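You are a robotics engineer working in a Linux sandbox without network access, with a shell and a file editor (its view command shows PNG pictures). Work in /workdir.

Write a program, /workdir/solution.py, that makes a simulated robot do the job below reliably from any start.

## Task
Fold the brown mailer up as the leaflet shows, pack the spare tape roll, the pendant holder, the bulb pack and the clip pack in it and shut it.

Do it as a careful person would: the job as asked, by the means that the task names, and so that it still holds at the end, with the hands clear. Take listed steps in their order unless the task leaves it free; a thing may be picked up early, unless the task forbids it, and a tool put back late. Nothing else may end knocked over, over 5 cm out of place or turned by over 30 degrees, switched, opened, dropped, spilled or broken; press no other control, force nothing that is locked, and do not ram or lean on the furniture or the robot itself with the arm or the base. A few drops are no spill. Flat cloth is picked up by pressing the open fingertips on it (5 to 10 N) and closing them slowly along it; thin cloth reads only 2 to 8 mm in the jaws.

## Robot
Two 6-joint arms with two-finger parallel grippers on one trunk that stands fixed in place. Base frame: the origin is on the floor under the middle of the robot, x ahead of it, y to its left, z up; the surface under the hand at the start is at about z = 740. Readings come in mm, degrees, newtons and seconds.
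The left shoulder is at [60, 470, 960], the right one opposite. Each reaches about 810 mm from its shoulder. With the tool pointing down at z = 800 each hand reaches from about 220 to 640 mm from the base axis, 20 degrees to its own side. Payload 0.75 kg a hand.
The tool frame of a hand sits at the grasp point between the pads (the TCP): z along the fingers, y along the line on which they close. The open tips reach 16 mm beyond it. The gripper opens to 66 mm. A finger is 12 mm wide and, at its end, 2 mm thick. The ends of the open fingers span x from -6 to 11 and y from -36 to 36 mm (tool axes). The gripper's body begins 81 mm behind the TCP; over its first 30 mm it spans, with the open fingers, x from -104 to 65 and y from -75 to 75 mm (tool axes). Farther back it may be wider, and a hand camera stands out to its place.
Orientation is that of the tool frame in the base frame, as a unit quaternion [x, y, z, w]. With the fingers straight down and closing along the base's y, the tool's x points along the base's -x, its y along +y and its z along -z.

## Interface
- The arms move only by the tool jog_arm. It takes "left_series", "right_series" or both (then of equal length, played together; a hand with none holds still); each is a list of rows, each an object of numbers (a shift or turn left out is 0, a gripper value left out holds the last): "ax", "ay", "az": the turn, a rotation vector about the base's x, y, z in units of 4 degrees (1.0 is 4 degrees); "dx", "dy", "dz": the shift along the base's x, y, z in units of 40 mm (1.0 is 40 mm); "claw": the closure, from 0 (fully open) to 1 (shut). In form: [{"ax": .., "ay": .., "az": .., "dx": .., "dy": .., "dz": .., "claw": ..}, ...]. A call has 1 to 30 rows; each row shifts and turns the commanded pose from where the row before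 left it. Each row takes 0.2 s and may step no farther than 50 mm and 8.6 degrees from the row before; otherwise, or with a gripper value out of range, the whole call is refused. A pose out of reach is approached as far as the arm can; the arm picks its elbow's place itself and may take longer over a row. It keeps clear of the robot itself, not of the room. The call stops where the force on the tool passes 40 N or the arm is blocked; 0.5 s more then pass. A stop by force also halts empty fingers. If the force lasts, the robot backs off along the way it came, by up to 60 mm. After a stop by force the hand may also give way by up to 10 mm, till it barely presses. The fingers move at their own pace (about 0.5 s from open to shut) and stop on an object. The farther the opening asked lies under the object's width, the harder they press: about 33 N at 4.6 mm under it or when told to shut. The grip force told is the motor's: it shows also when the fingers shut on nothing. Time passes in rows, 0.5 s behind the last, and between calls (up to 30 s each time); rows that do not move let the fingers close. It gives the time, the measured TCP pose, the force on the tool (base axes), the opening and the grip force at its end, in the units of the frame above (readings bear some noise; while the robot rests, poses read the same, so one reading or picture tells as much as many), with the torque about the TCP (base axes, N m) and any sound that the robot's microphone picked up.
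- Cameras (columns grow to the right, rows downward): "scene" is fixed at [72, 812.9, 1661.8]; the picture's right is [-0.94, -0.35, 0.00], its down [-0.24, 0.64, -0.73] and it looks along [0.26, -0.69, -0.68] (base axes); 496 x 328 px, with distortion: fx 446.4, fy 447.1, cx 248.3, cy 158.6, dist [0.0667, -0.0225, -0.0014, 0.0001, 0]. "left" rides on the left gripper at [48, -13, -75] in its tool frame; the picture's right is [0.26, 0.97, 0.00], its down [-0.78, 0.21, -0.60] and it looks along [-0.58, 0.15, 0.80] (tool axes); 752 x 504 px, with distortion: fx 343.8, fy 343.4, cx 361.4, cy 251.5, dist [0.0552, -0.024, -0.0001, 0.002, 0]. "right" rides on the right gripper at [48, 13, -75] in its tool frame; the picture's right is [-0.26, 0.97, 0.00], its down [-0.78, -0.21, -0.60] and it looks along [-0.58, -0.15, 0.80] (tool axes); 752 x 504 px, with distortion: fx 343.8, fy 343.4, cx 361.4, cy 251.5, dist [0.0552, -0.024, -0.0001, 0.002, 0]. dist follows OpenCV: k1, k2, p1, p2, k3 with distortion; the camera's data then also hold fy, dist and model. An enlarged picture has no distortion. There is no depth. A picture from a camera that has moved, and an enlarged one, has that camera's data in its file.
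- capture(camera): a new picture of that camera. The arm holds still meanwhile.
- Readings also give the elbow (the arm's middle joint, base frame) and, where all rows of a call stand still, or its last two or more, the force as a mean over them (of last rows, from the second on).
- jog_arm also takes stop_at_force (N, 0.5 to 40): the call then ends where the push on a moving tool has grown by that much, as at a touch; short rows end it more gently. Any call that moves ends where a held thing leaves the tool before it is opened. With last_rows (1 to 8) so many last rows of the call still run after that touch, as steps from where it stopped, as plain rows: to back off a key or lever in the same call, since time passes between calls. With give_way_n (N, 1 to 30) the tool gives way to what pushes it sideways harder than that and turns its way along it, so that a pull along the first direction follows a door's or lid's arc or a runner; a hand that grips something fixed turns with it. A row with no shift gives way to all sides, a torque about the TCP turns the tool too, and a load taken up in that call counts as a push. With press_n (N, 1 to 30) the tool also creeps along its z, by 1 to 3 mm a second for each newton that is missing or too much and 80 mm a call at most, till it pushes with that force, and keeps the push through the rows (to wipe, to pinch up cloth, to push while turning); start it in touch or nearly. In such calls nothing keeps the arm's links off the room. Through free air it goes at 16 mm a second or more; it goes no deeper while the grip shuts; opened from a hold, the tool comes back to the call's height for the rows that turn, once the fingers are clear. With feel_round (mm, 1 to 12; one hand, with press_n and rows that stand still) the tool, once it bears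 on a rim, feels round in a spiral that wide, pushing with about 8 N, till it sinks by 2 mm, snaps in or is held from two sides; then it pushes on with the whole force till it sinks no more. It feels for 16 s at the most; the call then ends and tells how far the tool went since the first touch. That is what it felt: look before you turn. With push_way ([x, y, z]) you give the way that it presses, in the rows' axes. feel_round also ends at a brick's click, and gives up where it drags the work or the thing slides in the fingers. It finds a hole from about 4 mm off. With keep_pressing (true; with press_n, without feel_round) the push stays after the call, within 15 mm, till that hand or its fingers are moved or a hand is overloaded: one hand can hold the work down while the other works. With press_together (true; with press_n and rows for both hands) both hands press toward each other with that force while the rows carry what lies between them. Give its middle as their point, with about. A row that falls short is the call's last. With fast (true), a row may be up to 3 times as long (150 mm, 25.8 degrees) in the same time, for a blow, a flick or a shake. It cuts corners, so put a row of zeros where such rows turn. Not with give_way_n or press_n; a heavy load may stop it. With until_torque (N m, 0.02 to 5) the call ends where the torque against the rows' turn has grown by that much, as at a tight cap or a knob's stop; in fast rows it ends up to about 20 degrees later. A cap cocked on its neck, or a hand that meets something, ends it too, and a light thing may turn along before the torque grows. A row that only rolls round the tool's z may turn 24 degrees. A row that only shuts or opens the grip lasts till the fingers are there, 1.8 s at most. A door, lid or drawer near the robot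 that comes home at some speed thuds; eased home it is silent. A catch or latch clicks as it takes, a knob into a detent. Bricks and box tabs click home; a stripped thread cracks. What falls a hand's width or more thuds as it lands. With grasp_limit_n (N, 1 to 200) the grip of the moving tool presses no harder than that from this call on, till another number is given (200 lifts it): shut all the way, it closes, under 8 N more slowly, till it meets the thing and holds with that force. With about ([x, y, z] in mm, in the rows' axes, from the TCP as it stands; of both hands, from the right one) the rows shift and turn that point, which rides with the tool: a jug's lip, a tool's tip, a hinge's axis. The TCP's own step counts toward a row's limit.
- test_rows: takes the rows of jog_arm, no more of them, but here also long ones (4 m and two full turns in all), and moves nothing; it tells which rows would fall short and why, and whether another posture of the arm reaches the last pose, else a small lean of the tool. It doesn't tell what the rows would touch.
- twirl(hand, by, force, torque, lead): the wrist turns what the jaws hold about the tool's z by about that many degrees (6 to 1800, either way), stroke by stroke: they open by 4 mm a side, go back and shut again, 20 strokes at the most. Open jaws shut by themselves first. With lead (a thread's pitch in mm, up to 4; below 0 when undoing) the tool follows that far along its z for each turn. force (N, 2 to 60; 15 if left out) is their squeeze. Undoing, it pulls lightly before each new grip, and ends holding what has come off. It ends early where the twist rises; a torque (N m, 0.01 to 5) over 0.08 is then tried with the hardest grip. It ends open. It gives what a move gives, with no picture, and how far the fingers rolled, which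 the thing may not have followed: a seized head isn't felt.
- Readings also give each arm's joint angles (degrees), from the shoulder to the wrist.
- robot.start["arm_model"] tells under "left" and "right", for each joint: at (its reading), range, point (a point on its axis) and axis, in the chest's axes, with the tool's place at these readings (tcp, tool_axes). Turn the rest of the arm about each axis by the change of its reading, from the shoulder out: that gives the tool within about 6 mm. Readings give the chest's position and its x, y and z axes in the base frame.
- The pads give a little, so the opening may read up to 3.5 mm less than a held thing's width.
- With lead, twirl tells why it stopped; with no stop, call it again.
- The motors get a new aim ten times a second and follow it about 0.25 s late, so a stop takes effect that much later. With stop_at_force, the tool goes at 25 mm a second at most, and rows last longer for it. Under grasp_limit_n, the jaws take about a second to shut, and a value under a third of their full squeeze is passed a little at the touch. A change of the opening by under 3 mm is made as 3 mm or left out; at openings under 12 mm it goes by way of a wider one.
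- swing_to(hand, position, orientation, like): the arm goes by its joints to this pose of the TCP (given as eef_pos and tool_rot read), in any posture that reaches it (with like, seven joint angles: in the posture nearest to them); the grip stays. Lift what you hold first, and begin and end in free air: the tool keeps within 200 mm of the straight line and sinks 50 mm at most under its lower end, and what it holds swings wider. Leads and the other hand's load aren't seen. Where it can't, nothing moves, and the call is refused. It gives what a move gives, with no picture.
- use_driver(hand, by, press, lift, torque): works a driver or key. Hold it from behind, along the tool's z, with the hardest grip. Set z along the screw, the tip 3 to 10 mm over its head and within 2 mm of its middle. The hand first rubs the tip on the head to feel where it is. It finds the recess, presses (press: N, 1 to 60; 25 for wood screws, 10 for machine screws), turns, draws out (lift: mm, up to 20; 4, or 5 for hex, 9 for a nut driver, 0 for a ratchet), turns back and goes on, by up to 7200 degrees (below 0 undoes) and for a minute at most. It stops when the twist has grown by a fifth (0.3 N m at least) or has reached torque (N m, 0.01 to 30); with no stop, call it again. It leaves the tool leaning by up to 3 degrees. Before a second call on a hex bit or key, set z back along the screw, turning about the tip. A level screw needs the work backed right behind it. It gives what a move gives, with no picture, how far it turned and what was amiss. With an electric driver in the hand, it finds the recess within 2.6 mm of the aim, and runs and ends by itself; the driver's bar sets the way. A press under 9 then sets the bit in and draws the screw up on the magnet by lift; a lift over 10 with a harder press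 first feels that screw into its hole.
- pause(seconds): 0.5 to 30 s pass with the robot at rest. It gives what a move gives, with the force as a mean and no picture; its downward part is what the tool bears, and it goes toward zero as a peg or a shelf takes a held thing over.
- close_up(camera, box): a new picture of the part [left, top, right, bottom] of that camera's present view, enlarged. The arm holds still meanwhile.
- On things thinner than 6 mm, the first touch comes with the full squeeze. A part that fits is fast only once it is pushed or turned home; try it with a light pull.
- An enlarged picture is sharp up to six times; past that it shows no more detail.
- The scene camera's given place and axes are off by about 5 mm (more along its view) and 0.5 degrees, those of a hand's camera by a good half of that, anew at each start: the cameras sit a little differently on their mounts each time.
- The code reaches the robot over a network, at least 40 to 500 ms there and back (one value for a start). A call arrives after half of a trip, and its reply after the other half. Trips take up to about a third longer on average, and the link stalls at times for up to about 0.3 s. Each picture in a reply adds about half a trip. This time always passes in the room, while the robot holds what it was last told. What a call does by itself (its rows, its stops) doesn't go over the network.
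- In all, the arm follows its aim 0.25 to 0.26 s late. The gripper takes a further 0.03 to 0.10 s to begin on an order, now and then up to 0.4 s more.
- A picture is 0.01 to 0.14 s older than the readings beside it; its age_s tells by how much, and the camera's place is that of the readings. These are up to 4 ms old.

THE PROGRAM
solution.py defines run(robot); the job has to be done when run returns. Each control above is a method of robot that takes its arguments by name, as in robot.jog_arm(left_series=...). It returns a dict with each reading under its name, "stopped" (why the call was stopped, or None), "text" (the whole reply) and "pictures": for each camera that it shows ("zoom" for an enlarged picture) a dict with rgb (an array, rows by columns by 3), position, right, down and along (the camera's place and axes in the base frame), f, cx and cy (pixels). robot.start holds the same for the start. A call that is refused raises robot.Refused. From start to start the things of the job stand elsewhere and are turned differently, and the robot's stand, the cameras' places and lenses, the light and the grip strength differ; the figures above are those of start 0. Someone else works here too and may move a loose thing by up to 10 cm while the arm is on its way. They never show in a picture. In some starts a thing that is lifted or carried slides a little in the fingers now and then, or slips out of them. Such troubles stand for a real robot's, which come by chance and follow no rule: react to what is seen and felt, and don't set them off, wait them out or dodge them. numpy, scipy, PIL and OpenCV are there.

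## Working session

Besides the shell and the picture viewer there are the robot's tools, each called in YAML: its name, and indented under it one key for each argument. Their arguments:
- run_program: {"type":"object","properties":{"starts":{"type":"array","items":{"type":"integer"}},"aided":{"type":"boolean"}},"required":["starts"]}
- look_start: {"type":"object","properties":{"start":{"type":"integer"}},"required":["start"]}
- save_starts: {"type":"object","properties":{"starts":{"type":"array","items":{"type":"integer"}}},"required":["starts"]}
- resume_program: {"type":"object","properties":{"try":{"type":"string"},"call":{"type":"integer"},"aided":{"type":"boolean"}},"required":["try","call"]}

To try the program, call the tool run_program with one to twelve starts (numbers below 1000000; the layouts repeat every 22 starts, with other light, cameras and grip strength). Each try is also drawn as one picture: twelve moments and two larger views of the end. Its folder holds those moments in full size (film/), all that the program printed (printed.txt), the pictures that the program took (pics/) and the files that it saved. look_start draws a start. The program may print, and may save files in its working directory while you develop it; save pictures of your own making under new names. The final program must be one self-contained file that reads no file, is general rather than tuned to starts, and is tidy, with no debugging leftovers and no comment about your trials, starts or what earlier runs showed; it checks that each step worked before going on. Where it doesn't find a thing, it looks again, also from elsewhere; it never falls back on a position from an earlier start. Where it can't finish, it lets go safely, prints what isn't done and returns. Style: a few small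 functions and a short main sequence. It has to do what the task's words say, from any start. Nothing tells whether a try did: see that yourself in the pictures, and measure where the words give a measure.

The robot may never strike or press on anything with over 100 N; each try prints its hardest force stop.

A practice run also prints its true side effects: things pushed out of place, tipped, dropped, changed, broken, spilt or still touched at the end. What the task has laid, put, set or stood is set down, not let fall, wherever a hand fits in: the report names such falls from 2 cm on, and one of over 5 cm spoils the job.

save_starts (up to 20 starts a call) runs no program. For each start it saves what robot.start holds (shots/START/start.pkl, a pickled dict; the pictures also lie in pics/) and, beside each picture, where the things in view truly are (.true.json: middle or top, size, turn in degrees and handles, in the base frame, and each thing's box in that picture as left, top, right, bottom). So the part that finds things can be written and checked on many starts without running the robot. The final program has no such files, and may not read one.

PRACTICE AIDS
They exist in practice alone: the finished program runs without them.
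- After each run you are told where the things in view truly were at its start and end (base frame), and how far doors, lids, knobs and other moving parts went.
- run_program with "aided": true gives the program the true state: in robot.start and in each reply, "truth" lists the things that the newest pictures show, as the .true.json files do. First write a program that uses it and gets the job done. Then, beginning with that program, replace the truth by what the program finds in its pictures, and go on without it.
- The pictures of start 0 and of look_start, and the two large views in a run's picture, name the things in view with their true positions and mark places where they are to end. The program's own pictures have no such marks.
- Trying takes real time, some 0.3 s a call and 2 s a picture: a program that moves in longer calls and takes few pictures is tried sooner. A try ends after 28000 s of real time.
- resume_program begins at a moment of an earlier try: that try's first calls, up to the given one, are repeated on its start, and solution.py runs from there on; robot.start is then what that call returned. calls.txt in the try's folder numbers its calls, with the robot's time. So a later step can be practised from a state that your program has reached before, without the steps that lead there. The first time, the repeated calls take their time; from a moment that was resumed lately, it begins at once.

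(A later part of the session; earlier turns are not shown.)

run_program:
  starts: [322,323,324,325,326,327,328,329,330,331,332]

```text
start 322: the program ran to its end; ended at 1617 s after 965 calls; force stops 0; side effects: none; picture: runs/087_start322/film.png
truly, at the start (base frame, mm): brown mailer middle [333.0, 39.0, 741.0], turned -89.0 degrees; spare tape roll middle [296.0, 328.0, 748.0], turned 11.0 degrees; brown mailer inside top [337.0, 40.0, 743.0], turned -89.0 degrees; pendant holder middle [520.0, 266.0, 756.0], turned -108.0 degrees; bulb pack middle [322.0, -309.0, 755.0], turned -49.0 degrees; clip pack middle [491.0, -306.0, 751.0], turned -85.0 degrees; brown mailer right inner wall middle [335.0, -147.0, 741.0], turned to 0.0 degrees (shut 90.0, open 0.0); brown mailer right wall top middle [334.0, -115.0, 741.0], turned to 0.0 degrees (shut 90.0, open 0.0); brown mailer right back ear middle [418.0, -74.0, 741.0], turned to 0.0 degrees (shut 90.0, open 0.0); brown mailer left back ear middle [416.0, 155.0, 741.0], turned to 0.0 degrees (shut 90.0, open 0.0); brown mailer left inner wall middle [331.0, 226.0, 741.0], turned to 0.0 degrees (shut 90.0, open 0.0); brown mailer left wall top middle [331.0, 194.0, 741.0], turned to 0.0 degrees (shut 90.0, open 0.0); brown mailer left outer wall middle [331.0, 162.0, 741.0], turned to -0.0 degrees (shut 90.0, open 0.0); brown mailer right outer wall middle [334.0, -83.0, 741.0], turned to -0.0 degrees (shut 90.0, open 0.0); brown mailer right lid wing middle [504.0, -62.0, 741.0], turned to 0.0 degrees (shut 90.0, open 0.0); brown mailer left lid wing middle [502.0, 145.0, 741.0], turned to 0.0 degrees (shut 90.0, open 0.0)
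truly, at the end (base frame, mm): brown mailer right wall top middle [386.0, -94.0, 799.0], turned to 92.0 degrees (shut 90.0, open 0.0); brown mailer left wall top middle [378.0, 86.0, 800.0], turned to 88.6 degrees (shut 90.0, open 0.0); brown mailer right outer wall middle [386.0, -97.0, 771.0], turned to 89.5 degrees (shut 90.0, open 0.0); brown mailer right inner wall middle [386.0, -90.0, 771.0], turned to 87.2 degrees (shut 90.0, open 0.0); brown mailer left outer wall middle [378.0, 90.0, 771.0], turned to 89.5 degrees (shut 90.0, open 0.0); brown mailer left inner wall middle [378.0, 83.0, 771.0], turned to 90.7 degrees (shut 90.0, open 0.0); brown mailer left lid wing middle [379.0, 76.0, 776.0], turned to 96.6 degrees (shut 90.0, open 0.0)
truly, parts that move: brown mailer right inner wall turns from 90 (shut) to 0 (open) degrees: 0 at the start, 0 to 108.6 on the way, 87.2 at the end; brown mailer right wall top turns from 90 (shut) to 0 (open) degrees: 0 at the start, -3.8 to 98.7 on the way, 92 at the end; brown mailer right back ear turns from 90 (shut) to 0 (open) degrees: 0 at the start, -45.1 to 159.2 on the way, 89.5 at the end; brown mailer left back ear turns from 90 (shut) to 0 (open) degrees: 0 at the start, -78.8 to 165.9 on the way, 89.5 at the end; brown mailer left inner wall turns from 90 (shut) to 0 (open) degrees: 0 at the start, 0 to 106.8 on the way, 90.7 at the end; brown mailer left wall top turns from 90 (shut) to 0 (open) degrees: 0 at the start, 0 to 99.2 on the way, 88.6 at the end; brown mailer left outer wall turns from 90 (shut) to 0 (open) degrees: -0 at the start, -2.1 to 90.4 on the way, 89.5 at the end; brown mailer right outer wall turns from 90 (shut) to 0 (open) degrees: -0 at the start, -3 to 90.4 on the way, 89.5 at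 the end
The mailer is folded, packed and shut.

start 323: the program ran to its end; ended at 1449 s after 943 calls; force stops 0; side effects: none; picture: runs/087_start323/film.png
truly, at the start (base frame, mm): brown mailer middle [334.0, 21.0, 741.0], turned -119.0 degrees; spare tape roll middle [385.0, 315.0, 748.0], turned 34.0 degrees; brown mailer inside top [338.0, 19.0, 743.0], turned -119.0 degrees; pendant holder middle [506.0, 210.0, 756.0], turned -51.0 degrees; bulb pack middle [425.0, -323.0, 755.0], turned -89.0 degrees; clip pack middle [545.0, -309.0, 751.0], turned -58.0 degrees; brown mailer left wall top middle [408.0, 157.0, 741.0], turned to 0.0 degrees (shut 90.0, open 0.0); brown mailer left inner wall middle [424.0, 185.0, 741.0], turned to 0.0 degrees (shut 90.0, open 0.0); brown mailer left outer wall middle [393.0, 128.0, 741.0], turned to -0.0 degrees (shut 90.0, open 0.0); brown mailer left front ear middle [315.0, 162.0, 741.0], turned to -0.0 degrees (shut 90.0, open 0.0); brown mailer right back ear middle [353.0, -120.0, 741.0], turned to 0.0 degrees (shut 90.0, open 0.0); brown mailer right outer wall middle [275.0, -87.0, 741.0], turned to -0.0 degrees (shut 90.0, open 0.0); brown mailer right wall top middle [260.0, -115.0, 741.0], turned to 0.0 degrees (shut 90.0, open 0.0); brown mailer left back ear middle [463.0, 81.0, 741.0], turned to 0.0 degrees (shut 90.0, open 0.0); brown mailer right inner wall middle [245.0, -143.0, 741.0], turned to 0.0 degrees (shut 90.0, open 0.0); brown mailer right lid wing middle [434.0, -151.0, 741.0], turned to 0.0 degrees (shut 90.0, open 0.0)
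truly, at the end (base frame, mm): brown mailer right wall top middle [390.0, -92.0, 799.0], turned to 92.2 degrees (shut 90.0, open 0.0); brown mailer left wall top middle [382.0, 89.0, 800.0], turned to 86.3 degrees (shut 90.0, open 0.0); brown mailer right outer wall middle [390.0, -95.0, 771.0], turned to 89.5 degrees (shut 90.0, open 0.0); brown mailer right inner wall middle [390.0, -88.0, 771.0], turned to 87.1 degrees (shut 90.0, open 0.0); brown mailer right lid wing middle [390.0, -81.0, 776.0], turned to 95.6 degrees (shut 90.0, open 0.0); brown mailer left outer wall middle [382.0, 92.0, 771.0], turned to 89.5 degrees (shut 90.0, open 0.0); brown mailer left inner wall middle [382.0, 85.0, 771.0], turned to 93.0 degrees (shut 90.0, open 0.0); brown mailer left lid wing middle [383.0, 78.0, 776.0], turned to 96.4 degrees (shut 90.0, open 0.0)
truly, parts that move: brown mailer left wall top turns from 90 (shut) to 0 (open) degrees: 0 at the start, 0 to 94.5 on the way, 86.3 at the end; brown mailer left inner wall turns from 90 (shut) to 0 (open) degrees: 0 at the start, 0 to 109.9 on the way, 93 at the end; brown mailer left outer wall turns from 90 (shut) to 0 (open) degrees: -0 at the start, -0.1 to 90.5 on the way, 89.5 at the end; brown mailer left front ear turns from 90 (shut) to 0 (open) degrees: -0 at the start, -76 to 169.5 on the way, 89.5 at the end; brown mailer right back ear turns from 90 (shut) to 0 (open) degrees: 0 at the start, -70.6 to 160.5 on the way, 89.5 at the end; brown mailer right outer wall turns from 90 (shut) to 0 (open) degrees: -0 at the start, -2.8 to 90.4 on the way, 89.5 at the end; brown mailer right wall top turns from 90 (shut) to 0 (open) degrees: 0 at the start, -4 to 99.1 on the way, 92.2 at the end; brown mailer left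 back ear turns from 90 (shut) to 0 (open) degrees: 0 at the start, -78.8 to 153.6 on the way, 89.5 at the end
The mailer is folded, packed and shut.

start 324: the program ran to its end; ended at 1472 s after 949 calls; force stops 0; side effects: none; picture: runs/087_start324/film.png
truly, at the start (base frame, mm): brown mailer middle [319.0, -15.0, 741.0], turned -98.0 degrees; spare tape roll middle [346.0, 342.0, 748.0], turned 30.0 degrees; brown mailer inside top [323.0, -15.0, 743.0], turned -98.0 degrees; pendant holder middle [573.0, 224.0, 756.0], turned -89.0 degrees; bulb pack middle [390.0, -317.0, 755.0], turned -78.0 degrees; clip pack middle [510.0, -336.0, 751.0], turned -76.0 degrees; brown mailer left back ear middle [419.0, 87.0, 741.0], turned to 0.0 degrees (shut 90.0, open 0.0); brown mailer left wall top middle [341.0, 139.0, 741.0], turned to 0.0 degrees (shut 90.0, open 0.0); brown mailer left outer wall middle [337.0, 107.0, 741.0], turned to -0.0 degrees (shut 90.0, open 0.0); brown mailer left inner wall middle [346.0, 170.0, 741.0], turned to 0.0 degrees (shut 90.0, open 0.0); brown mailer left lid wing middle [502.0, 63.0, 741.0], turned to 0.0 degrees (shut 90.0, open 0.0); brown mailer back wall middle [404.0, -27.0, 741.0], turned to -0.0 degrees (shut 90.0, open 0.0); brown mailer left front ear middle [252.0, 111.0, 741.0], turned to -0.0 degrees (shut 90.0, open 0.0); brown mailer lid middle [487.0, -39.0, 741.0], turned to -0.0 degrees (shut 90.0, open 0.0); brown mailer right inner wall middle [293.0, -200.0, 741.0], turned to 0.0 degrees (shut 90.0, open 0.0); brown mailer right back ear middle [386.0, -140.0, 741.0], turned to 0.0 degrees (shut 90.0, open 0.0)
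truly, at the end (base frame, mm): brown mailer right wall top middle [386.0, -96.0, 799.0], turned to 92.4 degrees (shut 90.0, open 0.0); brown mailer left wall top middle [380.0, 85.0, 800.0], turned to 89.1 degrees (shut 90.0, open 0.0); brown mailer right outer wall middle [386.0, -99.0, 771.0], turned to 89.5 degrees (shut 90.0, open 0.0); brown mailer right inner wall middle [386.0, -92.0, 771.0], turned to 86.9 degrees (shut 90.0, open 0.0); brown mailer left outer wall middle [380.0, 88.0, 771.0], turned to 89.5 degrees (shut 90.0, open 0.0); brown mailer left inner wall middle [380.0, 81.0, 771.0], turned to 90.2 degrees (shut 90.0, open 0.0); brown mailer left lid wing middle [380.0, 74.0, 776.0], turned to 95.9 degrees (shut 90.0, open 0.0)
truly, parts that move: brown mailer left back ear turns from 90 (shut) to 0 (open) degrees: 0 at the start, -78.8 to 154.3 on the way, 89.5 at the end; brown mailer left wall top turns from 90 (shut) to 0 (open) degrees: 0 at the start, 0 to 95 on the way, 89.1 at the end; brown mailer left outer wall turns from 90 (shut) to 0 (open) degrees: -0 at the start, -0.1 to 90.4 on the way, 89.5 at the end; brown mailer left inner wall turns from 90 (shut) to 0 (open) degrees: 0 at the start, 0 to 105.5 on the way, 90.2 at the end; brown mailer left lid wing turns from 90 (shut) to 0 (open) degrees: 0 at the start, 0 to 172 on the way, 95.9 at the end; brown mailer back wall turns from 90 (shut) to 0 (open) degrees: -0 at the start, -0 to 162.5 on the way, 91.3 at the end; brown mailer left front ear turns from 90 (shut) to 0 (open) degrees: -0 at the start, -75.5 to 168.9 on the way, 89.5 at the end; brown mailer lid turns from 90 (shut) to 0 (open) degrees: -0 at the start, -0.2 to 91.1 on the way, 91.1 at the end
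The mailer is folded, packed and shut.

start 325: the program ran to its end; ended at 1563 s after 923 calls; force stops 0; side effects: none; picture: runs/087_start325/film.png
truly, at the start (base frame, mm): brown mailer middle [361.0, -25.0, 741.0], turned -112.0 degrees; spare tape roll middle [409.0, 278.0, 748.0], turned 56.0 degrees; brown mailer inside top [365.0, -26.0, 743.0], turned -112.0 degrees; pendant holder middle [330.0, 219.0, 756.0], turned -53.0 degrees; bulb pack middle [260.0, -316.0, 755.0], turned -103.0 degrees; clip pack middle [400.0, -300.0, 751.0], turned -119.0 degrees; brown mailer left front ear middle [327.0, 113.0, 741.0], turned to -0.0 degrees (shut 90.0, open 0.0); brown mailer left outer wall middle [408.0, 88.0, 741.0], turned to -0.0 degrees (shut 90.0, open 0.0); brown mailer left wall top middle [420.0, 118.0, 741.0], turned to 0.0 degrees (shut 90.0, open 0.0); brown mailer left inner wall middle [432.0, 148.0, 741.0], turned to 0.0 degrees (shut 90.0, open 0.0); brown mailer right wall top middle [302.0, -168.0, 741.0], turned to 0.0 degrees (shut 90.0, open 0.0); brown mailer right outer wall middle [315.0, -138.0, 741.0], turned to -0.0 degrees (shut 90.0, open 0.0); brown mailer right inner wall middle [290.0, -197.0, 741.0], turned to 0.0 degrees (shut 90.0, open 0.0); brown mailer front wall middle [282.0, 8.0, 741.0], turned to 0.0 degrees (shut 90.0, open 0.0); brown mailer right back ear middle [395.0, -163.0, 741.0], turned to 0.0 degrees (shut 90.0, open 0.0); brown mailer right front ear middle [240.0, -99.0, 741.0], turned to -0.0 degrees (shut 90.0, open 0.0)
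truly, at the end (base frame, mm): brown mailer right wall top middle [385.0, -95.0, 799.0], turned to 91.3 degrees (shut 90.0, open 0.0); brown mailer left wall top middle [379.0, 86.0, 800.0], turned to 88.0 degrees (shut 90.0, open 0.0); brown mailer right outer wall middle [385.0, -98.0, 771.0], turned to 89.5 degrees (shut 90.0, open 0.0); brown mailer right inner wall middle [384.0, -91.0, 771.0], turned to 88.0 degrees (shut 90.0, open 0.0); brown mailer left outer wall middle [379.0, 89.0, 771.0], turned to 89.5 degrees (shut 90.0, open 0.0); brown mailer left lid wing middle [380.0, 75.0, 776.0], turned to 95.4 degrees (shut 90.0, open 0.0)
truly, parts that move: brown mailer left front ear turns from 90 (shut) to 0 (open) degrees: -0 at the start, -77 to 168.8 on the way, 89.5 at the end; brown mailer left outer wall turns from 90 (shut) to 0 (open) degrees: -0 at the start, -0.1 to 90.4 on the way, 89.5 at the end; brown mailer left wall top turns from 90 (shut) to 0 (open) degrees: 0 at the start, 0 to 98.5 on the way, 88 at the end; brown mailer left inner wall turns from 90 (shut) to 0 (open) degrees: 0 at the start, 0 to 110.2 on the way, 91.3 at the end; brown mailer right wall top turns from 90 (shut) to 0 (open) degrees: 0 at the start, -4.3 to 98.3 on the way, 91.3 at the end; brown mailer right outer wall turns from 90 (shut) to 0 (open) degrees: -0 at the start, -4.1 to 90.4 on the way, 89.5 at the end; brown mailer right inner wall turns from 90 (shut) to 0 (open) degrees: 0 at the start, 0 to 107.7 on the way, 88 at the end; brown mailer front wall turns from 90 (shut) to 0 (open) degrees: 0 at the start, 0 to 162.2 on the way, 89.1 at the end
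The mailer is folded, packed and shut.

start 326: the program ran to its end; ended at 1632 s after 938 calls; force stops 0; side effects: none; picture: runs/087_start326/film.png
truly, at the start (base frame, mm): brown mailer middle [337.0, 35.0, 741.0], turned -96.0 degrees; spare tape roll middle [367.0, 341.0, 748.0], turned 29.0 degrees; brown mailer inside top [341.0, 34.0, 743.0], turned -96.0 degrees; pendant holder middle [451.0, 358.0, 756.0], turned -108.0 degrees; bulb pack middle [269.0, -301.0, 755.0], turned -60.0 degrees; clip pack middle [449.0, -279.0, 751.0], turned -89.0 degrees; brown mailer right wall top middle [320.0, -119.0, 741.0], turned to 0.0 degrees (shut 90.0, open 0.0); brown mailer right inner wall middle [317.0, -151.0, 741.0], turned to 0.0 degrees (shut 90.0, open 0.0); brown mailer right outer wall middle [324.0, -87.0, 741.0], turned to -0.0 degrees (shut 90.0, open 0.0); brown mailer right back ear middle [408.0, -88.0, 741.0], turned to 0.0 degrees (shut 90.0, open 0.0); brown mailer right front ear middle [241.0, -70.0, 741.0], turned to -0.0 degrees (shut 90.0, open 0.0); brown mailer left outer wall middle [350.0, 157.0, 741.0], turned to -0.0 degrees (shut 90.0, open 0.0); brown mailer right lid wing middle [495.0, -86.0, 741.0], turned to 0.0 degrees (shut 90.0, open 0.0); brown mailer left wall top middle [353.0, 189.0, 741.0], turned to 0.0 degrees (shut 90.0, open 0.0); brown mailer left front ear middle [265.0, 158.0, 741.0], turned to -0.0 degrees (shut 90.0, open 0.0); brown mailer back wall middle [422.0, 26.0, 741.0], turned to -0.0 degrees (shut 90.0, open 0.0)
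truly, at the end (base frame, mm): brown mailer right wall top middle [384.0, -93.0, 799.0], turned to 92.5 degrees (shut 90.0, open 0.0); brown mailer left wall top middle [375.0, 87.0, 800.0], turned to 90.4 degrees (shut 90.0, open 0.0); brown mailer right outer wall middle [384.0, -97.0, 771.0], turned to 89.5 degrees (shut 90.0, open 0.0); brown mailer left outer wall middle [375.0, 90.0, 771.0], turned to 89.5 degrees (shut 90.0, open 0.0); brown mailer right inner wall middle [384.0, -90.0, 771.0], turned to 86.8 degrees (shut 90.0, open 0.0); brown mailer left lid wing middle [376.0, 76.0, 776.0], turned to 96.7 degrees (shut 90.0, open 0.0)
truly, parts that move: brown mailer right wall top turns from 90 (shut) to 0 (open) degrees: 0 at the start, -4.1 to 98.3 on the way, 92.5 at the end; brown mailer right inner wall turns from 90 (shut) to 0 (open) degrees: 0 at the start, 0 to 109 on the way, 86.8 at the end; brown mailer right outer wall turns from 90 (shut) to 0 (open) degrees: -0 at the start, -2.5 to 90.4 on the way, 89.5 at the end; brown mailer right back ear turns from 90 (shut) to 0 (open) degrees: 0 at the start, -68.8 to 157.4 on the way, 89.5 at the end; brown mailer right front ear turns from 90 (shut) to 0 (open) degrees: -0 at the start, -44.2 to 172 on the way, 89.5 at the end; brown mailer left outer wall turns from 90 (shut) to 0 (open) degrees: -0 at the start, -0.1 to 90.4 on the way, 89.5 at the end; brown mailer right lid wing turns from 90 (shut) to 0 (open) degrees: 0 at the start, -0.1 to 172 on the way, 96.3 at the end; brown mailer left wall top turns from 90 (shut) to 0 (open) degrees: 0 at the start, 0 to 98.4 on the way, 90.4 at the end
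The mailer is folded, packed and shut.

start 327: the program ran to its end; ended at 1626 s after 961 calls; force stops 0; side effects: none; picture: runs/087_start327/film.png
truly, at the start (base frame, mm): brown mailer middle [333.0, 6.0, 741.0], turned -78.0 degrees; spare tape roll middle [432.0, 309.0, 748.0], turned 24.0 degrees; brown mailer inside top [337.0, 7.0, 743.0], turned -78.0 degrees; pendant holder middle [518.0, 300.0, 756.0], turned -75.0 degrees; bulb pack middle [303.0, -324.0, 755.0], turned -99.0 degrees; clip pack middle [563.0, -303.0, 751.0], turned -97.0 degrees; brown mailer right outer wall middle [359.0, -113.0, 741.0], turned to -0.0 degrees (shut 90.0, open 0.0); brown mailer right wall top middle [366.0, -145.0, 741.0], turned to 0.0 degrees (shut 90.0, open 0.0); brown mailer left outer wall middle [307.0, 126.0, 741.0], turned to -0.0 degrees (shut 90.0, open 0.0); brown mailer left front ear middle [226.0, 101.0, 741.0], turned to -0.0 degrees (shut 90.0, open 0.0); brown mailer right front ear middle [275.0, -124.0, 741.0], turned to -0.0 degrees (shut 90.0, open 0.0); brown mailer right inner wall middle [372.0, -176.0, 741.0], turned to 0.0 degrees (shut 90.0, open 0.0); brown mailer left wall top middle [300.0, 158.0, 741.0], turned to 0.0 degrees (shut 90.0, open 0.0); brown mailer left inner wall middle [293.0, 189.0, 741.0], turned to 0.0 degrees (shut 90.0, open 0.0); brown mailer front wall middle [250.0, -12.0, 741.0], turned to 0.0 degrees (shut 90.0, open 0.0); brown mailer right back ear middle [439.0, -88.0, 741.0], turned to 0.0 degrees (shut 90.0, open 0.0)
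truly, at the end (base frame, mm): brown mailer right wall top middle [382.0, -94.0, 799.0], turned to 92.7 degrees (shut 90.0, open 0.0); brown mailer left wall top middle [374.0, 86.0, 800.0], turned to 87.7 degrees (shut 90.0, open 0.0); brown mailer right outer wall middle [382.0, -97.0, 771.0], turned to 89.5 degrees (shut 90.0, open 0.0); brown mailer left outer wall middle [374.0, 90.0, 771.0], turned to 89.5 degrees (shut 90.0, open 0.0); brown mailer right inner wall middle [382.0, -90.0, 771.0], turned to 86.6 degrees (shut 90.0, open 0.0); brown mailer left inner wall middle [374.0, 82.0, 771.0], turned to 91.6 degrees (shut 90.0, open 0.0); brown mailer left lid wing middle [375.0, 76.0, 776.0], turned to 96.3 degrees (shut 90.0, open 0.0)
truly, parts that move: brown mailer right outer wall turns from 90 (shut) to 0 (open) degrees: -0 at the start, -2.8 to 90.4 on the way, 89.5 at the end; brown mailer right wall top turns from 90 (shut) to 0 (open) degrees: 0 at the start, -4 to 99 on the way, 92.7 at the end; brown mailer left outer wall turns from 90 (shut) to 0 (open) degrees: -0 at the start, -2.2 to 90.4 on the way, 89.5 at the end; brown mailer left front ear turns from 90 (shut) to 0 (open) degrees: -0 at the start, -76.2 to 169.4 on the way, 89.5 at the end; brown mailer right front ear turns from 90 (shut) to 0 (open) degrees: -0 at the start, -66.9 to 172 on the way, 89.5 at the end; brown mailer right inner wall turns from 90 (shut) to 0 (open) degrees: 0 at the start, 0 to 109.1 on the way, 86.6 at the end; brown mailer left wall top turns from 90 (shut) to 0 (open) degrees: 0 at the start, 0 to 98.9 on the way, 87.7 at the end; brown mailer left inner wall turns from 90 (shut) to 0 (open) degrees: 0 at the start, 0 to 109.6 on the way, 91.6 at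 the end
The mailer is folded, packed and shut.

start 328: the program ran to its end; ended at 1588 s after 952 calls; force stops 0; side effects: none; picture: runs/087_start328/film.png
truly, at the start (base frame, mm): brown mailer middle [371.0, -36.0, 741.0], turned -119.0 degrees; spare tape roll middle [277.0, 285.0, 748.0], turned 49.0 degrees; brown mailer inside top [375.0, -38.0, 743.0], turned -119.0 degrees; pendant holder middle [448.0, 248.0, 756.0], turned -121.0 degrees; bulb pack middle [397.0, -319.0, 755.0], turned -50.0 degrees; clip pack middle [539.0, -288.0, 751.0], turned -47.0 degrees; brown mailer right wall top middle [296.0, -171.0, 741.0], turned to 0.0 degrees (shut 90.0, open 0.0); brown mailer right outer wall middle [312.0, -143.0, 741.0], turned to -0.0 degrees (shut 90.0, open 0.0); brown mailer right inner wall middle [281.0, -199.0, 741.0], turned to 0.0 degrees (shut 90.0, open 0.0); brown mailer right back ear middle [389.0, -177.0, 741.0], turned to 0.0 degrees (shut 90.0, open 0.0); brown mailer left front ear middle [354.0, 106.0, 741.0], turned to -0.0 degrees (shut 90.0, open 0.0); brown mailer right front ear middle [242.0, -95.0, 741.0], turned to -0.0 degrees (shut 90.0, open 0.0); brown mailer front wall middle [297.0, 6.0, 741.0], turned to 0.0 degrees (shut 90.0, open 0.0); brown mailer back wall middle [446.0, -77.0, 741.0], turned to -0.0 degrees (shut 90.0, open 0.0); brown mailer right lid wing middle [470.0, -209.0, 741.0], turned to 0.0 degrees (shut 90.0, open 0.0); brown mailer left outer wall middle [431.0, 71.0, 741.0], turned to -0.0 degrees (shut 90.0, open 0.0)
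truly, at the end (base frame, mm): brown mailer right wall top middle [380.0, -92.0, 799.0], turned to 92.5 degrees (shut 90.0, open 0.0); brown mailer left wall top middle [374.0, 89.0, 800.0], turned to 88.9 degrees (shut 90.0, open 0.0); brown mailer right outer wall middle [380.0, -95.0, 771.0], turned to 89.5 degrees (shut 90.0, open 0.0); brown mailer right inner wall middle [380.0, -88.0, 771.0], turned to 86.8 degrees (shut 90.0, open 0.0); brown mailer left outer wall middle [374.0, 92.0, 771.0], turned to 89.5 degrees (shut 90.0, open 0.0); brown mailer left lid wing middle [375.0, 78.0, 776.0], turned to 96.6 degrees (shut 90.0, open 0.0)
truly, parts that move: brown mailer right wall top turns from 90 (shut) to 0 (open) degrees: 0 at the start, -3.9 to 99 on the way, 92.5 at the end; brown mailer right outer wall turns from 90 (shut) to 0 (open) degrees: -0 at the start, -4.2 to 90.5 on the way, 89.5 at the end; brown mailer right inner wall turns from 90 (shut) to 0 (open) degrees: 0 at the start, 0 to 107.6 on the way, 86.8 at the end; brown mailer right back ear turns from 90 (shut) to 0 (open) degrees: 0 at the start, -45.1 to 155.7 on the way, 89.5 at the end; brown mailer left front ear turns from 90 (shut) to 0 (open) degrees: -0 at the start, -76.2 to 171.1 on the way, 89.5 at the end; brown mailer right front ear turns from 90 (shut) to 0 (open) degrees: -0 at the start, -76.2 to 172 on the way, 89.5 at the end; brown mailer front wall turns from 90 (shut) to 0 (open) degrees: 0 at the start, 0 to 161.9 on the way, 89.3 at the end; brown mailer back wall turns from 90 (shut) to 0 (open) degrees: -0 at the start, -0 to 162.6 on the way, 91.1 at the end
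The mailer is folded, packed and shut.

start 329: the program ran to its end; ended at 1503 s after 939 calls; force stops 0; side effects: none; picture: runs/087_start329/film.png
truly, at the start (base frame, mm): brown mailer middle [332.0, 23.0, 741.0], turned -88.0 degrees; spare tape roll middle [372.0, 321.0, 748.0], turned 73.0 degrees; brown mailer inside top [336.0, 23.0, 743.0], turned -88.0 degrees; pendant holder middle [460.0, 289.0, 756.0], turned -75.0 degrees; bulb pack middle [328.0, -321.0, 755.0], turned -71.0 degrees; clip pack middle [422.0, -297.0, 751.0], turned -90.0 degrees; brown mailer right outer wall middle [336.0, -100.0, 741.0], turned to -0.0 degrees (shut 90.0, open 0.0); brown mailer right wall top middle [337.0, -132.0, 741.0], turned to 0.0 degrees (shut 90.0, open 0.0); brown mailer left inner wall middle [326.0, 209.0, 741.0], turned to 0.0 degrees (shut 90.0, open 0.0); brown mailer left wall top middle [327.0, 178.0, 741.0], turned to 0.0 degrees (shut 90.0, open 0.0); brown mailer right inner wall middle [338.0, -164.0, 741.0], turned to 0.0 degrees (shut 90.0, open 0.0); brown mailer left outer wall middle [328.0, 145.0, 741.0], turned to -0.0 degrees (shut 90.0, open 0.0); brown mailer left back ear middle [413.0, 140.0, 741.0], turned to 0.0 degrees (shut 90.0, open 0.0); brown mailer right back ear middle [420.0, -89.0, 741.0], turned to 0.0 degrees (shut 90.0, open 0.0); brown mailer right front ear middle [252.0, -95.0, 741.0], turned to -0.0 degrees (shut 90.0, open 0.0); brown mailer left front ear middle [244.0, 135.0, 741.0], turned to -0.0 degrees (shut 90.0, open 0.0)
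truly, at the end (base frame, mm): brown mailer right wall top middle [395.0, -91.0, 799.0], turned to 92.5 degrees (shut 90.0, open 0.0); brown mailer left wall top middle [382.0, 89.0, 800.0], turned to 89.3 degrees (shut 90.0, open 0.0); brown mailer right outer wall middle [396.0, -94.0, 771.0], turned to 89.5 degrees (shut 90.0, open 0.0); brown mailer left outer wall middle [382.0, 93.0, 771.0], turned to 89.5 degrees (shut 90.0, open 0.0); brown mailer right inner wall middle [395.0, -87.0, 771.0], turned to 86.8 degrees (shut 90.0, open 0.0); brown mailer left lid wing middle [383.0, 79.0, 776.0], turned to 96.1 degrees (shut 90.0, open 0.0)
truly, parts that move: brown mailer right outer wall turns from 90 (shut) to 0 (open) degrees: -0 at the start, -3.9 to 90.4 on the way, 89.5 at the end; brown mailer right wall top turns from 90 (shut) to 0 (open) degrees: 0 at the start, -3.6 to 99.1 on the way, 92.5 at the end; brown mailer left inner wall turns from 90 (shut) to 0 (open) degrees: 0 at the start, 0 to 107.8 on the way, 90 at the end; brown mailer left wall top turns from 90 (shut) to 0 (open) degrees: 0 at the start, 0 to 99.1 on the way, 89.3 at the end; brown mailer right inner wall turns from 90 (shut) to 0 (open) degrees: 0 at the start, 0 to 109.2 on the way, 86.8 at the end; brown mailer left outer wall turns from 90 (shut) to 0 (open) degrees: -0 at the start, -1.8 to 90.4 on the way, 89.5 at the end; brown mailer left back ear turns from 90 (shut) to 0 (open) degrees: 0 at the start, -78.8 to 165.1 on the way, 89.5 at the end; brown mailer right back ear turns from 90 (shut) to 0 (open) degrees: 0 at the start, -63.2 to 155.4 on the way, 89.5 at the end
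The mailer is folded, packed and shut.

start 330: the program ran to its end; ended at 1577 s after 1006 calls; force stops 0; side effects: none; picture: runs/087_start330/film.png
truly, at the start (base frame, mm): brown mailer middle [358.0, -53.0, 741.0], turned -112.0 degrees; spare tape roll middle [296.0, 263.0, 748.0], turned 49.0 degrees; brown mailer inside top [362.0, -55.0, 743.0], turned -112.0 degrees; pendant holder middle [480.0, 215.0, 756.0], turned -91.0 degrees; bulb pack middle [312.0, -340.0, 755.0], turned -80.0 degrees; clip pack middle [409.0, -285.0, 751.0], turned -117.0 degrees; brown mailer left front ear middle [323.0, 85.0, 741.0], turned to -0.0 degrees (shut 90.0, open 0.0); brown mailer left outer wall middle [404.0, 61.0, 741.0], turned to -0.0 degrees (shut 90.0, open 0.0); brown mailer left wall top middle [416.0, 91.0, 741.0], turned to 0.0 degrees (shut 90.0, open 0.0); brown mailer left inner wall middle [428.0, 120.0, 741.0], turned to 0.0 degrees (shut 90.0, open 0.0); brown mailer front wall middle [279.0, -22.0, 741.0], turned to 0.0 degrees (shut 90.0, open 0.0); brown mailer left back ear middle [479.0, 22.0, 741.0], turned to 0.0 degrees (shut 90.0, open 0.0); brown mailer right outer wall middle [313.0, -167.0, 741.0], turned to -0.0 degrees (shut 90.0, open 0.0); brown mailer right wall top middle [301.0, -197.0, 741.0], turned to 0.0 degrees (shut 90.0, open 0.0); brown mailer right inner wall middle [289.0, -227.0, 741.0], turned to 0.0 degrees (shut 90.0, open 0.0); brown mailer right back ear middle [394.0, -191.0, 741.0], turned to 0.0 degrees (shut 90.0, open 0.0)
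truly, at the end (base frame, mm): brown mailer right wall top middle [386.0, -89.0, 799.0], turned to 92.2 degrees (shut 90.0, open 0.0); brown mailer left wall top middle [377.0, 91.0, 800.0], turned to 86.8 degrees (shut 90.0, open 0.0); brown mailer right outer wall middle [387.0, -92.0, 771.0], turned to 89.5 degrees (shut 90.0, open 0.0); brown mailer left outer wall middle [377.0, 95.0, 771.0], turned to 89.5 degrees (shut 90.0, open 0.0); brown mailer right inner wall middle [386.0, -85.0, 771.0], turned to 87.1 degrees (shut 90.0, open 0.0); brown mailer left inner wall middle [377.0, 88.0, 771.0], turned to 92.5 degrees (shut 90.0, open 0.0); brown mailer left lid wing middle [378.0, 81.0, 776.0], turned to 95.6 degrees (shut 90.0, open 0.0)
truly, parts that move: brown mailer left front ear turns from 90 (shut) to 0 (open) degrees: -0 at the start, -76.6 to 168.6 on the way, 89.5 at the end; brown mailer left outer wall turns from 90 (shut) to 0 (open) degrees: -0 at the start, -1.9 to 90.5 on the way, 89.5 at the end; brown mailer left wall top turns from 90 (shut) to 0 (open) degrees: 0 at the start, 0 to 98.7 on the way, 86.8 at the end; brown mailer left inner wall turns from 90 (shut) to 0 (open) degrees: 0 at the start, 0 to 109.8 on the way, 92.5 at the end; brown mailer front wall turns from 90 (shut) to 0 (open) degrees: 0 at the start, 0 to 162.1 on the way, 89.2 at the end; brown mailer left back ear turns from 90 (shut) to 0 (open) degrees: 0 at the start, -78.8 to 161.2 on the way, 89.5 at the end; brown mailer right outer wall turns from 90 (shut) to 0 (open) degrees: -0 at the start, -2.9 to 90.5 on the way, 89.5 at the end; brown mailer right wall top turns from 90 (shut) to 0 (open) degrees: 0 at the start, -3.4 to 99.5 on the way, 92.2 at the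 end
folding the back wall: swing_to was refused: it found no way there; nothing moved
The mailer is folded, packed and shut.

start 331: the program ran to its end; ended at 1551 s after 943 calls; force stops 0; side effects: none; picture: runs/087_start331/film.png
truly, at the start (base frame, mm): brown mailer middle [351.0, 22.0, 741.0], turned -91.0 degrees; spare tape roll middle [274.0, 319.0, 748.0], turned 29.0 degrees; brown mailer inside top [355.0, 22.0, 743.0], turned -91.0 degrees; pendant holder middle [469.0, 210.0, 756.0], turned -87.0 degrees; bulb pack middle [334.0, -284.0, 755.0], turned -98.0 degrees; clip pack middle [497.0, -294.0, 751.0], turned -97.0 degrees; brown mailer left outer wall middle [354.0, 145.0, 741.0], turned to -0.0 degrees (shut 90.0, open 0.0); brown mailer right inner wall middle [347.0, -164.0, 741.0], turned to 0.0 degrees (shut 90.0, open 0.0); brown mailer left wall top middle [354.0, 177.0, 741.0], turned to 0.0 degrees (shut 90.0, open 0.0); brown mailer right wall top middle [347.0, -133.0, 741.0], turned to 0.0 degrees (shut 90.0, open 0.0); brown mailer left front ear middle [269.0, 139.0, 741.0], turned to -0.0 degrees (shut 90.0, open 0.0); brown mailer left inner wall middle [355.0, 209.0, 741.0], turned to 0.0 degrees (shut 90.0, open 0.0); brown mailer right outer wall middle [348.0, -100.0, 741.0], turned to -0.0 degrees (shut 90.0, open 0.0); brown mailer right front ear middle [264.0, -91.0, 741.0], turned to -0.0 degrees (shut 90.0, open 0.0); brown mailer left back ear middle [438.0, 135.0, 741.0], turned to 0.0 degrees (shut 90.0, open 0.0); brown mailer right back ear middle [433.0, -95.0, 741.0], turned to 0.0 degrees (shut 90.0, open 0.0)
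truly, at the end (base frame, mm): brown mailer right wall top middle [389.0, -94.0, 799.0], turned to 92.2 degrees (shut 90.0, open 0.0); brown mailer left wall top middle [387.0, 86.0, 800.0], turned to 88.8 degrees (shut 90.0, open 0.0); brown mailer right outer wall middle [389.0, -97.0, 771.0], turned to 89.5 degrees (shut 90.0, open 0.0); brown mailer right inner wall middle [389.0, -90.0, 771.0], turned to 87.1 degrees (shut 90.0, open 0.0); brown mailer left outer wall middle [387.0, 90.0, 771.0], turned to 89.5 degrees (shut 90.0, open 0.0); brown mailer left inner wall middle [387.0, 83.0, 771.0], turned to 90.5 degrees (shut 90.0, open 0.0); brown mailer left lid wing middle [388.0, 76.0, 776.0], turned to 96.6 degrees (shut 90.0, open 0.0)
truly, parts that move: brown mailer left outer wall turns from 90 (shut) to 0 (open) degrees: -0 at the start, -0.5 to 90.4 on the way, 89.5 at the end; brown mailer right inner wall turns from 90 (shut) to 0 (open) degrees: 0 at the start, 0 to 107.5 on the way, 87.1 at the end; brown mailer left wall top turns from 90 (shut) to 0 (open) degrees: 0 at the start, 0 to 98.9 on the way, 88.8 at the end; brown mailer right wall top turns from 90 (shut) to 0 (open) degrees: 0 at the start, -3.9 to 98.5 on the way, 92.2 at the end; brown mailer left front ear turns from 90 (shut) to 0 (open) degrees: -0 at the start, -74.9 to 167.6 on the way, 89.5 at the end; brown mailer left inner wall turns from 90 (shut) to 0 (open) degrees: 0 at the start, 0 to 109.4 on the way, 90.5 at the end; brown mailer right outer wall turns from 90 (shut) to 0 (open) degrees: -0 at the start, -3.3 to 90.4 on the way, 89.5 at the end; brown mailer right front ear turns from 90 (shut) to 0 (open) degrees: -0 at the start, -64.4 to 172 on the way, 89.5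 at the end
The mailer is folded, packed and shut.

start 332: the program ran to its end; ended at 1547 s after 956 calls; force stops 0; side effects: none; picture: runs/087_start332/film.png
truly, at the start (base frame, mm): brown mailer middle [385.0, -14.0, 741.0], turned -120.0 degrees; spare tape roll middle [342.0, 218.0, 748.0], turned 58.0 degrees; brown mailer inside top [389.0, -16.0, 743.0], turned -120.0 degrees; pendant holder middle [467.0, 252.0, 756.0], turned -96.0 degrees; bulb pack middle [346.0, -307.0, 755.0], turned -50.0 degrees; clip pack middle [467.0, -321.0, 751.0], turned -92.0 degrees; brown mailer right inner wall middle [292.0, -175.0, 741.0], turned to 0.0 degrees (shut 90.0, open 0.0); brown mailer right back ear middle [400.0, -155.0, 741.0], turned to 0.0 degrees (shut 90.0, open 0.0); brown mailer right wall top middle [308.0, -148.0, 741.0], turned to 0.0 degrees (shut 90.0, open 0.0); brown mailer right outer wall middle [324.0, -120.0, 741.0], turned to -0.0 degrees (shut 90.0, open 0.0); brown mailer right lid wing middle [481.0, -189.0, 741.0], turned to 0.0 degrees (shut 90.0, open 0.0); brown mailer right front ear middle [255.0, -71.0, 741.0], turned to -0.0 degrees (shut 90.0, open 0.0); brown mailer back wall middle [460.0, -57.0, 741.0], turned to -0.0 degrees (shut 90.0, open 0.0); brown mailer lid middle [532.0, -99.0, 741.0], turned to -0.0 degrees (shut 90.0, open 0.0); brown mailer front wall middle [312.0, 29.0, 741.0], turned to 0.0 degrees (shut 90.0, open 0.0); brown mailer left front ear middle [370.0, 128.0, 741.0], turned to -0.0 degrees (shut 90.0, open 0.0)
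truly, at the end (base frame, mm): brown mailer right wall top middle [383.0, -89.0, 799.0], turned to 92.3 degrees (shut 90.0, open 0.0); brown mailer left wall top middle [376.0, 92.0, 800.0], turned to 88.8 degrees (shut 90.0, open 0.0); brown mailer right outer wall middle [383.0, -92.0, 771.0], turned to 89.5 degrees (shut 90.0, open 0.0); brown mailer right inner wall middle [383.0, -85.0, 771.0], turned to 87.0 degrees (shut 90.0, open 0.0); brown mailer left outer wall middle [376.0, 95.0, 771.0], turned to 89.5 degrees (shut 90.0, open 0.0); brown mailer left lid wing middle [377.0, 81.0, 776.0], turned to 96.6 degrees (shut 90.0, open 0.0)
truly, parts that move: brown mailer right inner wall turns from 90 (shut) to 0 (open) degrees: 0 at the start, 0 to 109.3 on the way, 87 at the end; brown mailer right back ear turns from 90 (shut) to 0 (open) degrees: 0 at the start, -45.2 to 161.2 on the way, 89.5 at the end; brown mailer right wall top turns from 90 (shut) to 0 (open) degrees: 0 at the start, -3.9 to 99.1 on the way, 92.3 at the end; brown mailer right outer wall turns from 90 (shut) to 0 (open) degrees: -0 at the start, -1.1 to 90.5 on the way, 89.5 at the end; brown mailer right lid wing turns from 90 (shut) to 0 (open) degrees: 0 at the start, 0 to 172 on the way, 96.4 at the end; brown mailer right front ear turns from 90 (shut) to 0 (open) degrees: -0 at the start, -75.6 to 172 on the way, 89.5 at the end; brown mailer back wall turns from 90 (shut) to 0 (open) degrees: -0 at the start, -0 to 162.8 on the way, 91.2 at the end; brown mailer lid turns from 90 (shut) to 0 (open) degrees: -0 at the start, -0.7 to 91.1 on the way, 91.1 at the end
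The mailer is folded, packed and shut.
```

```bash
cd /workdir && python3 dev/proof.py 087 && ls -la v/proof_087*.png && cat dev/proof.py
```

```text
-rw-r--r-- 1 agent agent 2000714 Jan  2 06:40 v/proof_087.png
"""last look into the open tray and last look at the shut mailer, for each start of a run"""
import sys,glob,json,numpy as np,cv2
from PIL import Image
tiles=[]
for d in sorted(glob.glob(f'/workdir/runs/{sys.argv[1]}_start*')):
    fs=sorted(glob.glob(d+'/pics/*_left.png'),key=lambda f:int(f.split('/')[-1].split('_')[0]))
    fr=sorted(glob.glob(d+'/pics/*_right.png'),key=lambda f:int(f.split('/')[-1].split('_')[0]))
    row=[]
    for f in (fs[-2],fr[-2],fs[-1]):
        j=json.load(open(f[:-3]+'json')); c=(np.array([383,-3,785])-j['position'])@np.column_stack([j['right'],j['down'],j['along']])
        x,y=int(j['f']*c[0]/c[2]+j['cx']),int(j['f']*c[1]/c[2]+j['cy'])
        row.append(np.array(Image.open(f).convert('RGB').crop((x-115,y-115,x+115,y+115)).resize((200,200))))
    t=np.hstack(row).copy(); t=np.clip(t*1.35,0,255).astype(np.uint8); cv2.putText(t,d[-3:],(4,16),0,.6,(255,255,0),2); tiles.append(t)
if len(tiles)%2: tiles.append(tiles[0]*0)
Image.fromarray(np.vstack([np.hstack(tiles[i:i+2]) for i in range(0,len(tiles),2)])).save(f'/workdir/v/proof_{sys.argv[1]}.png')
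```

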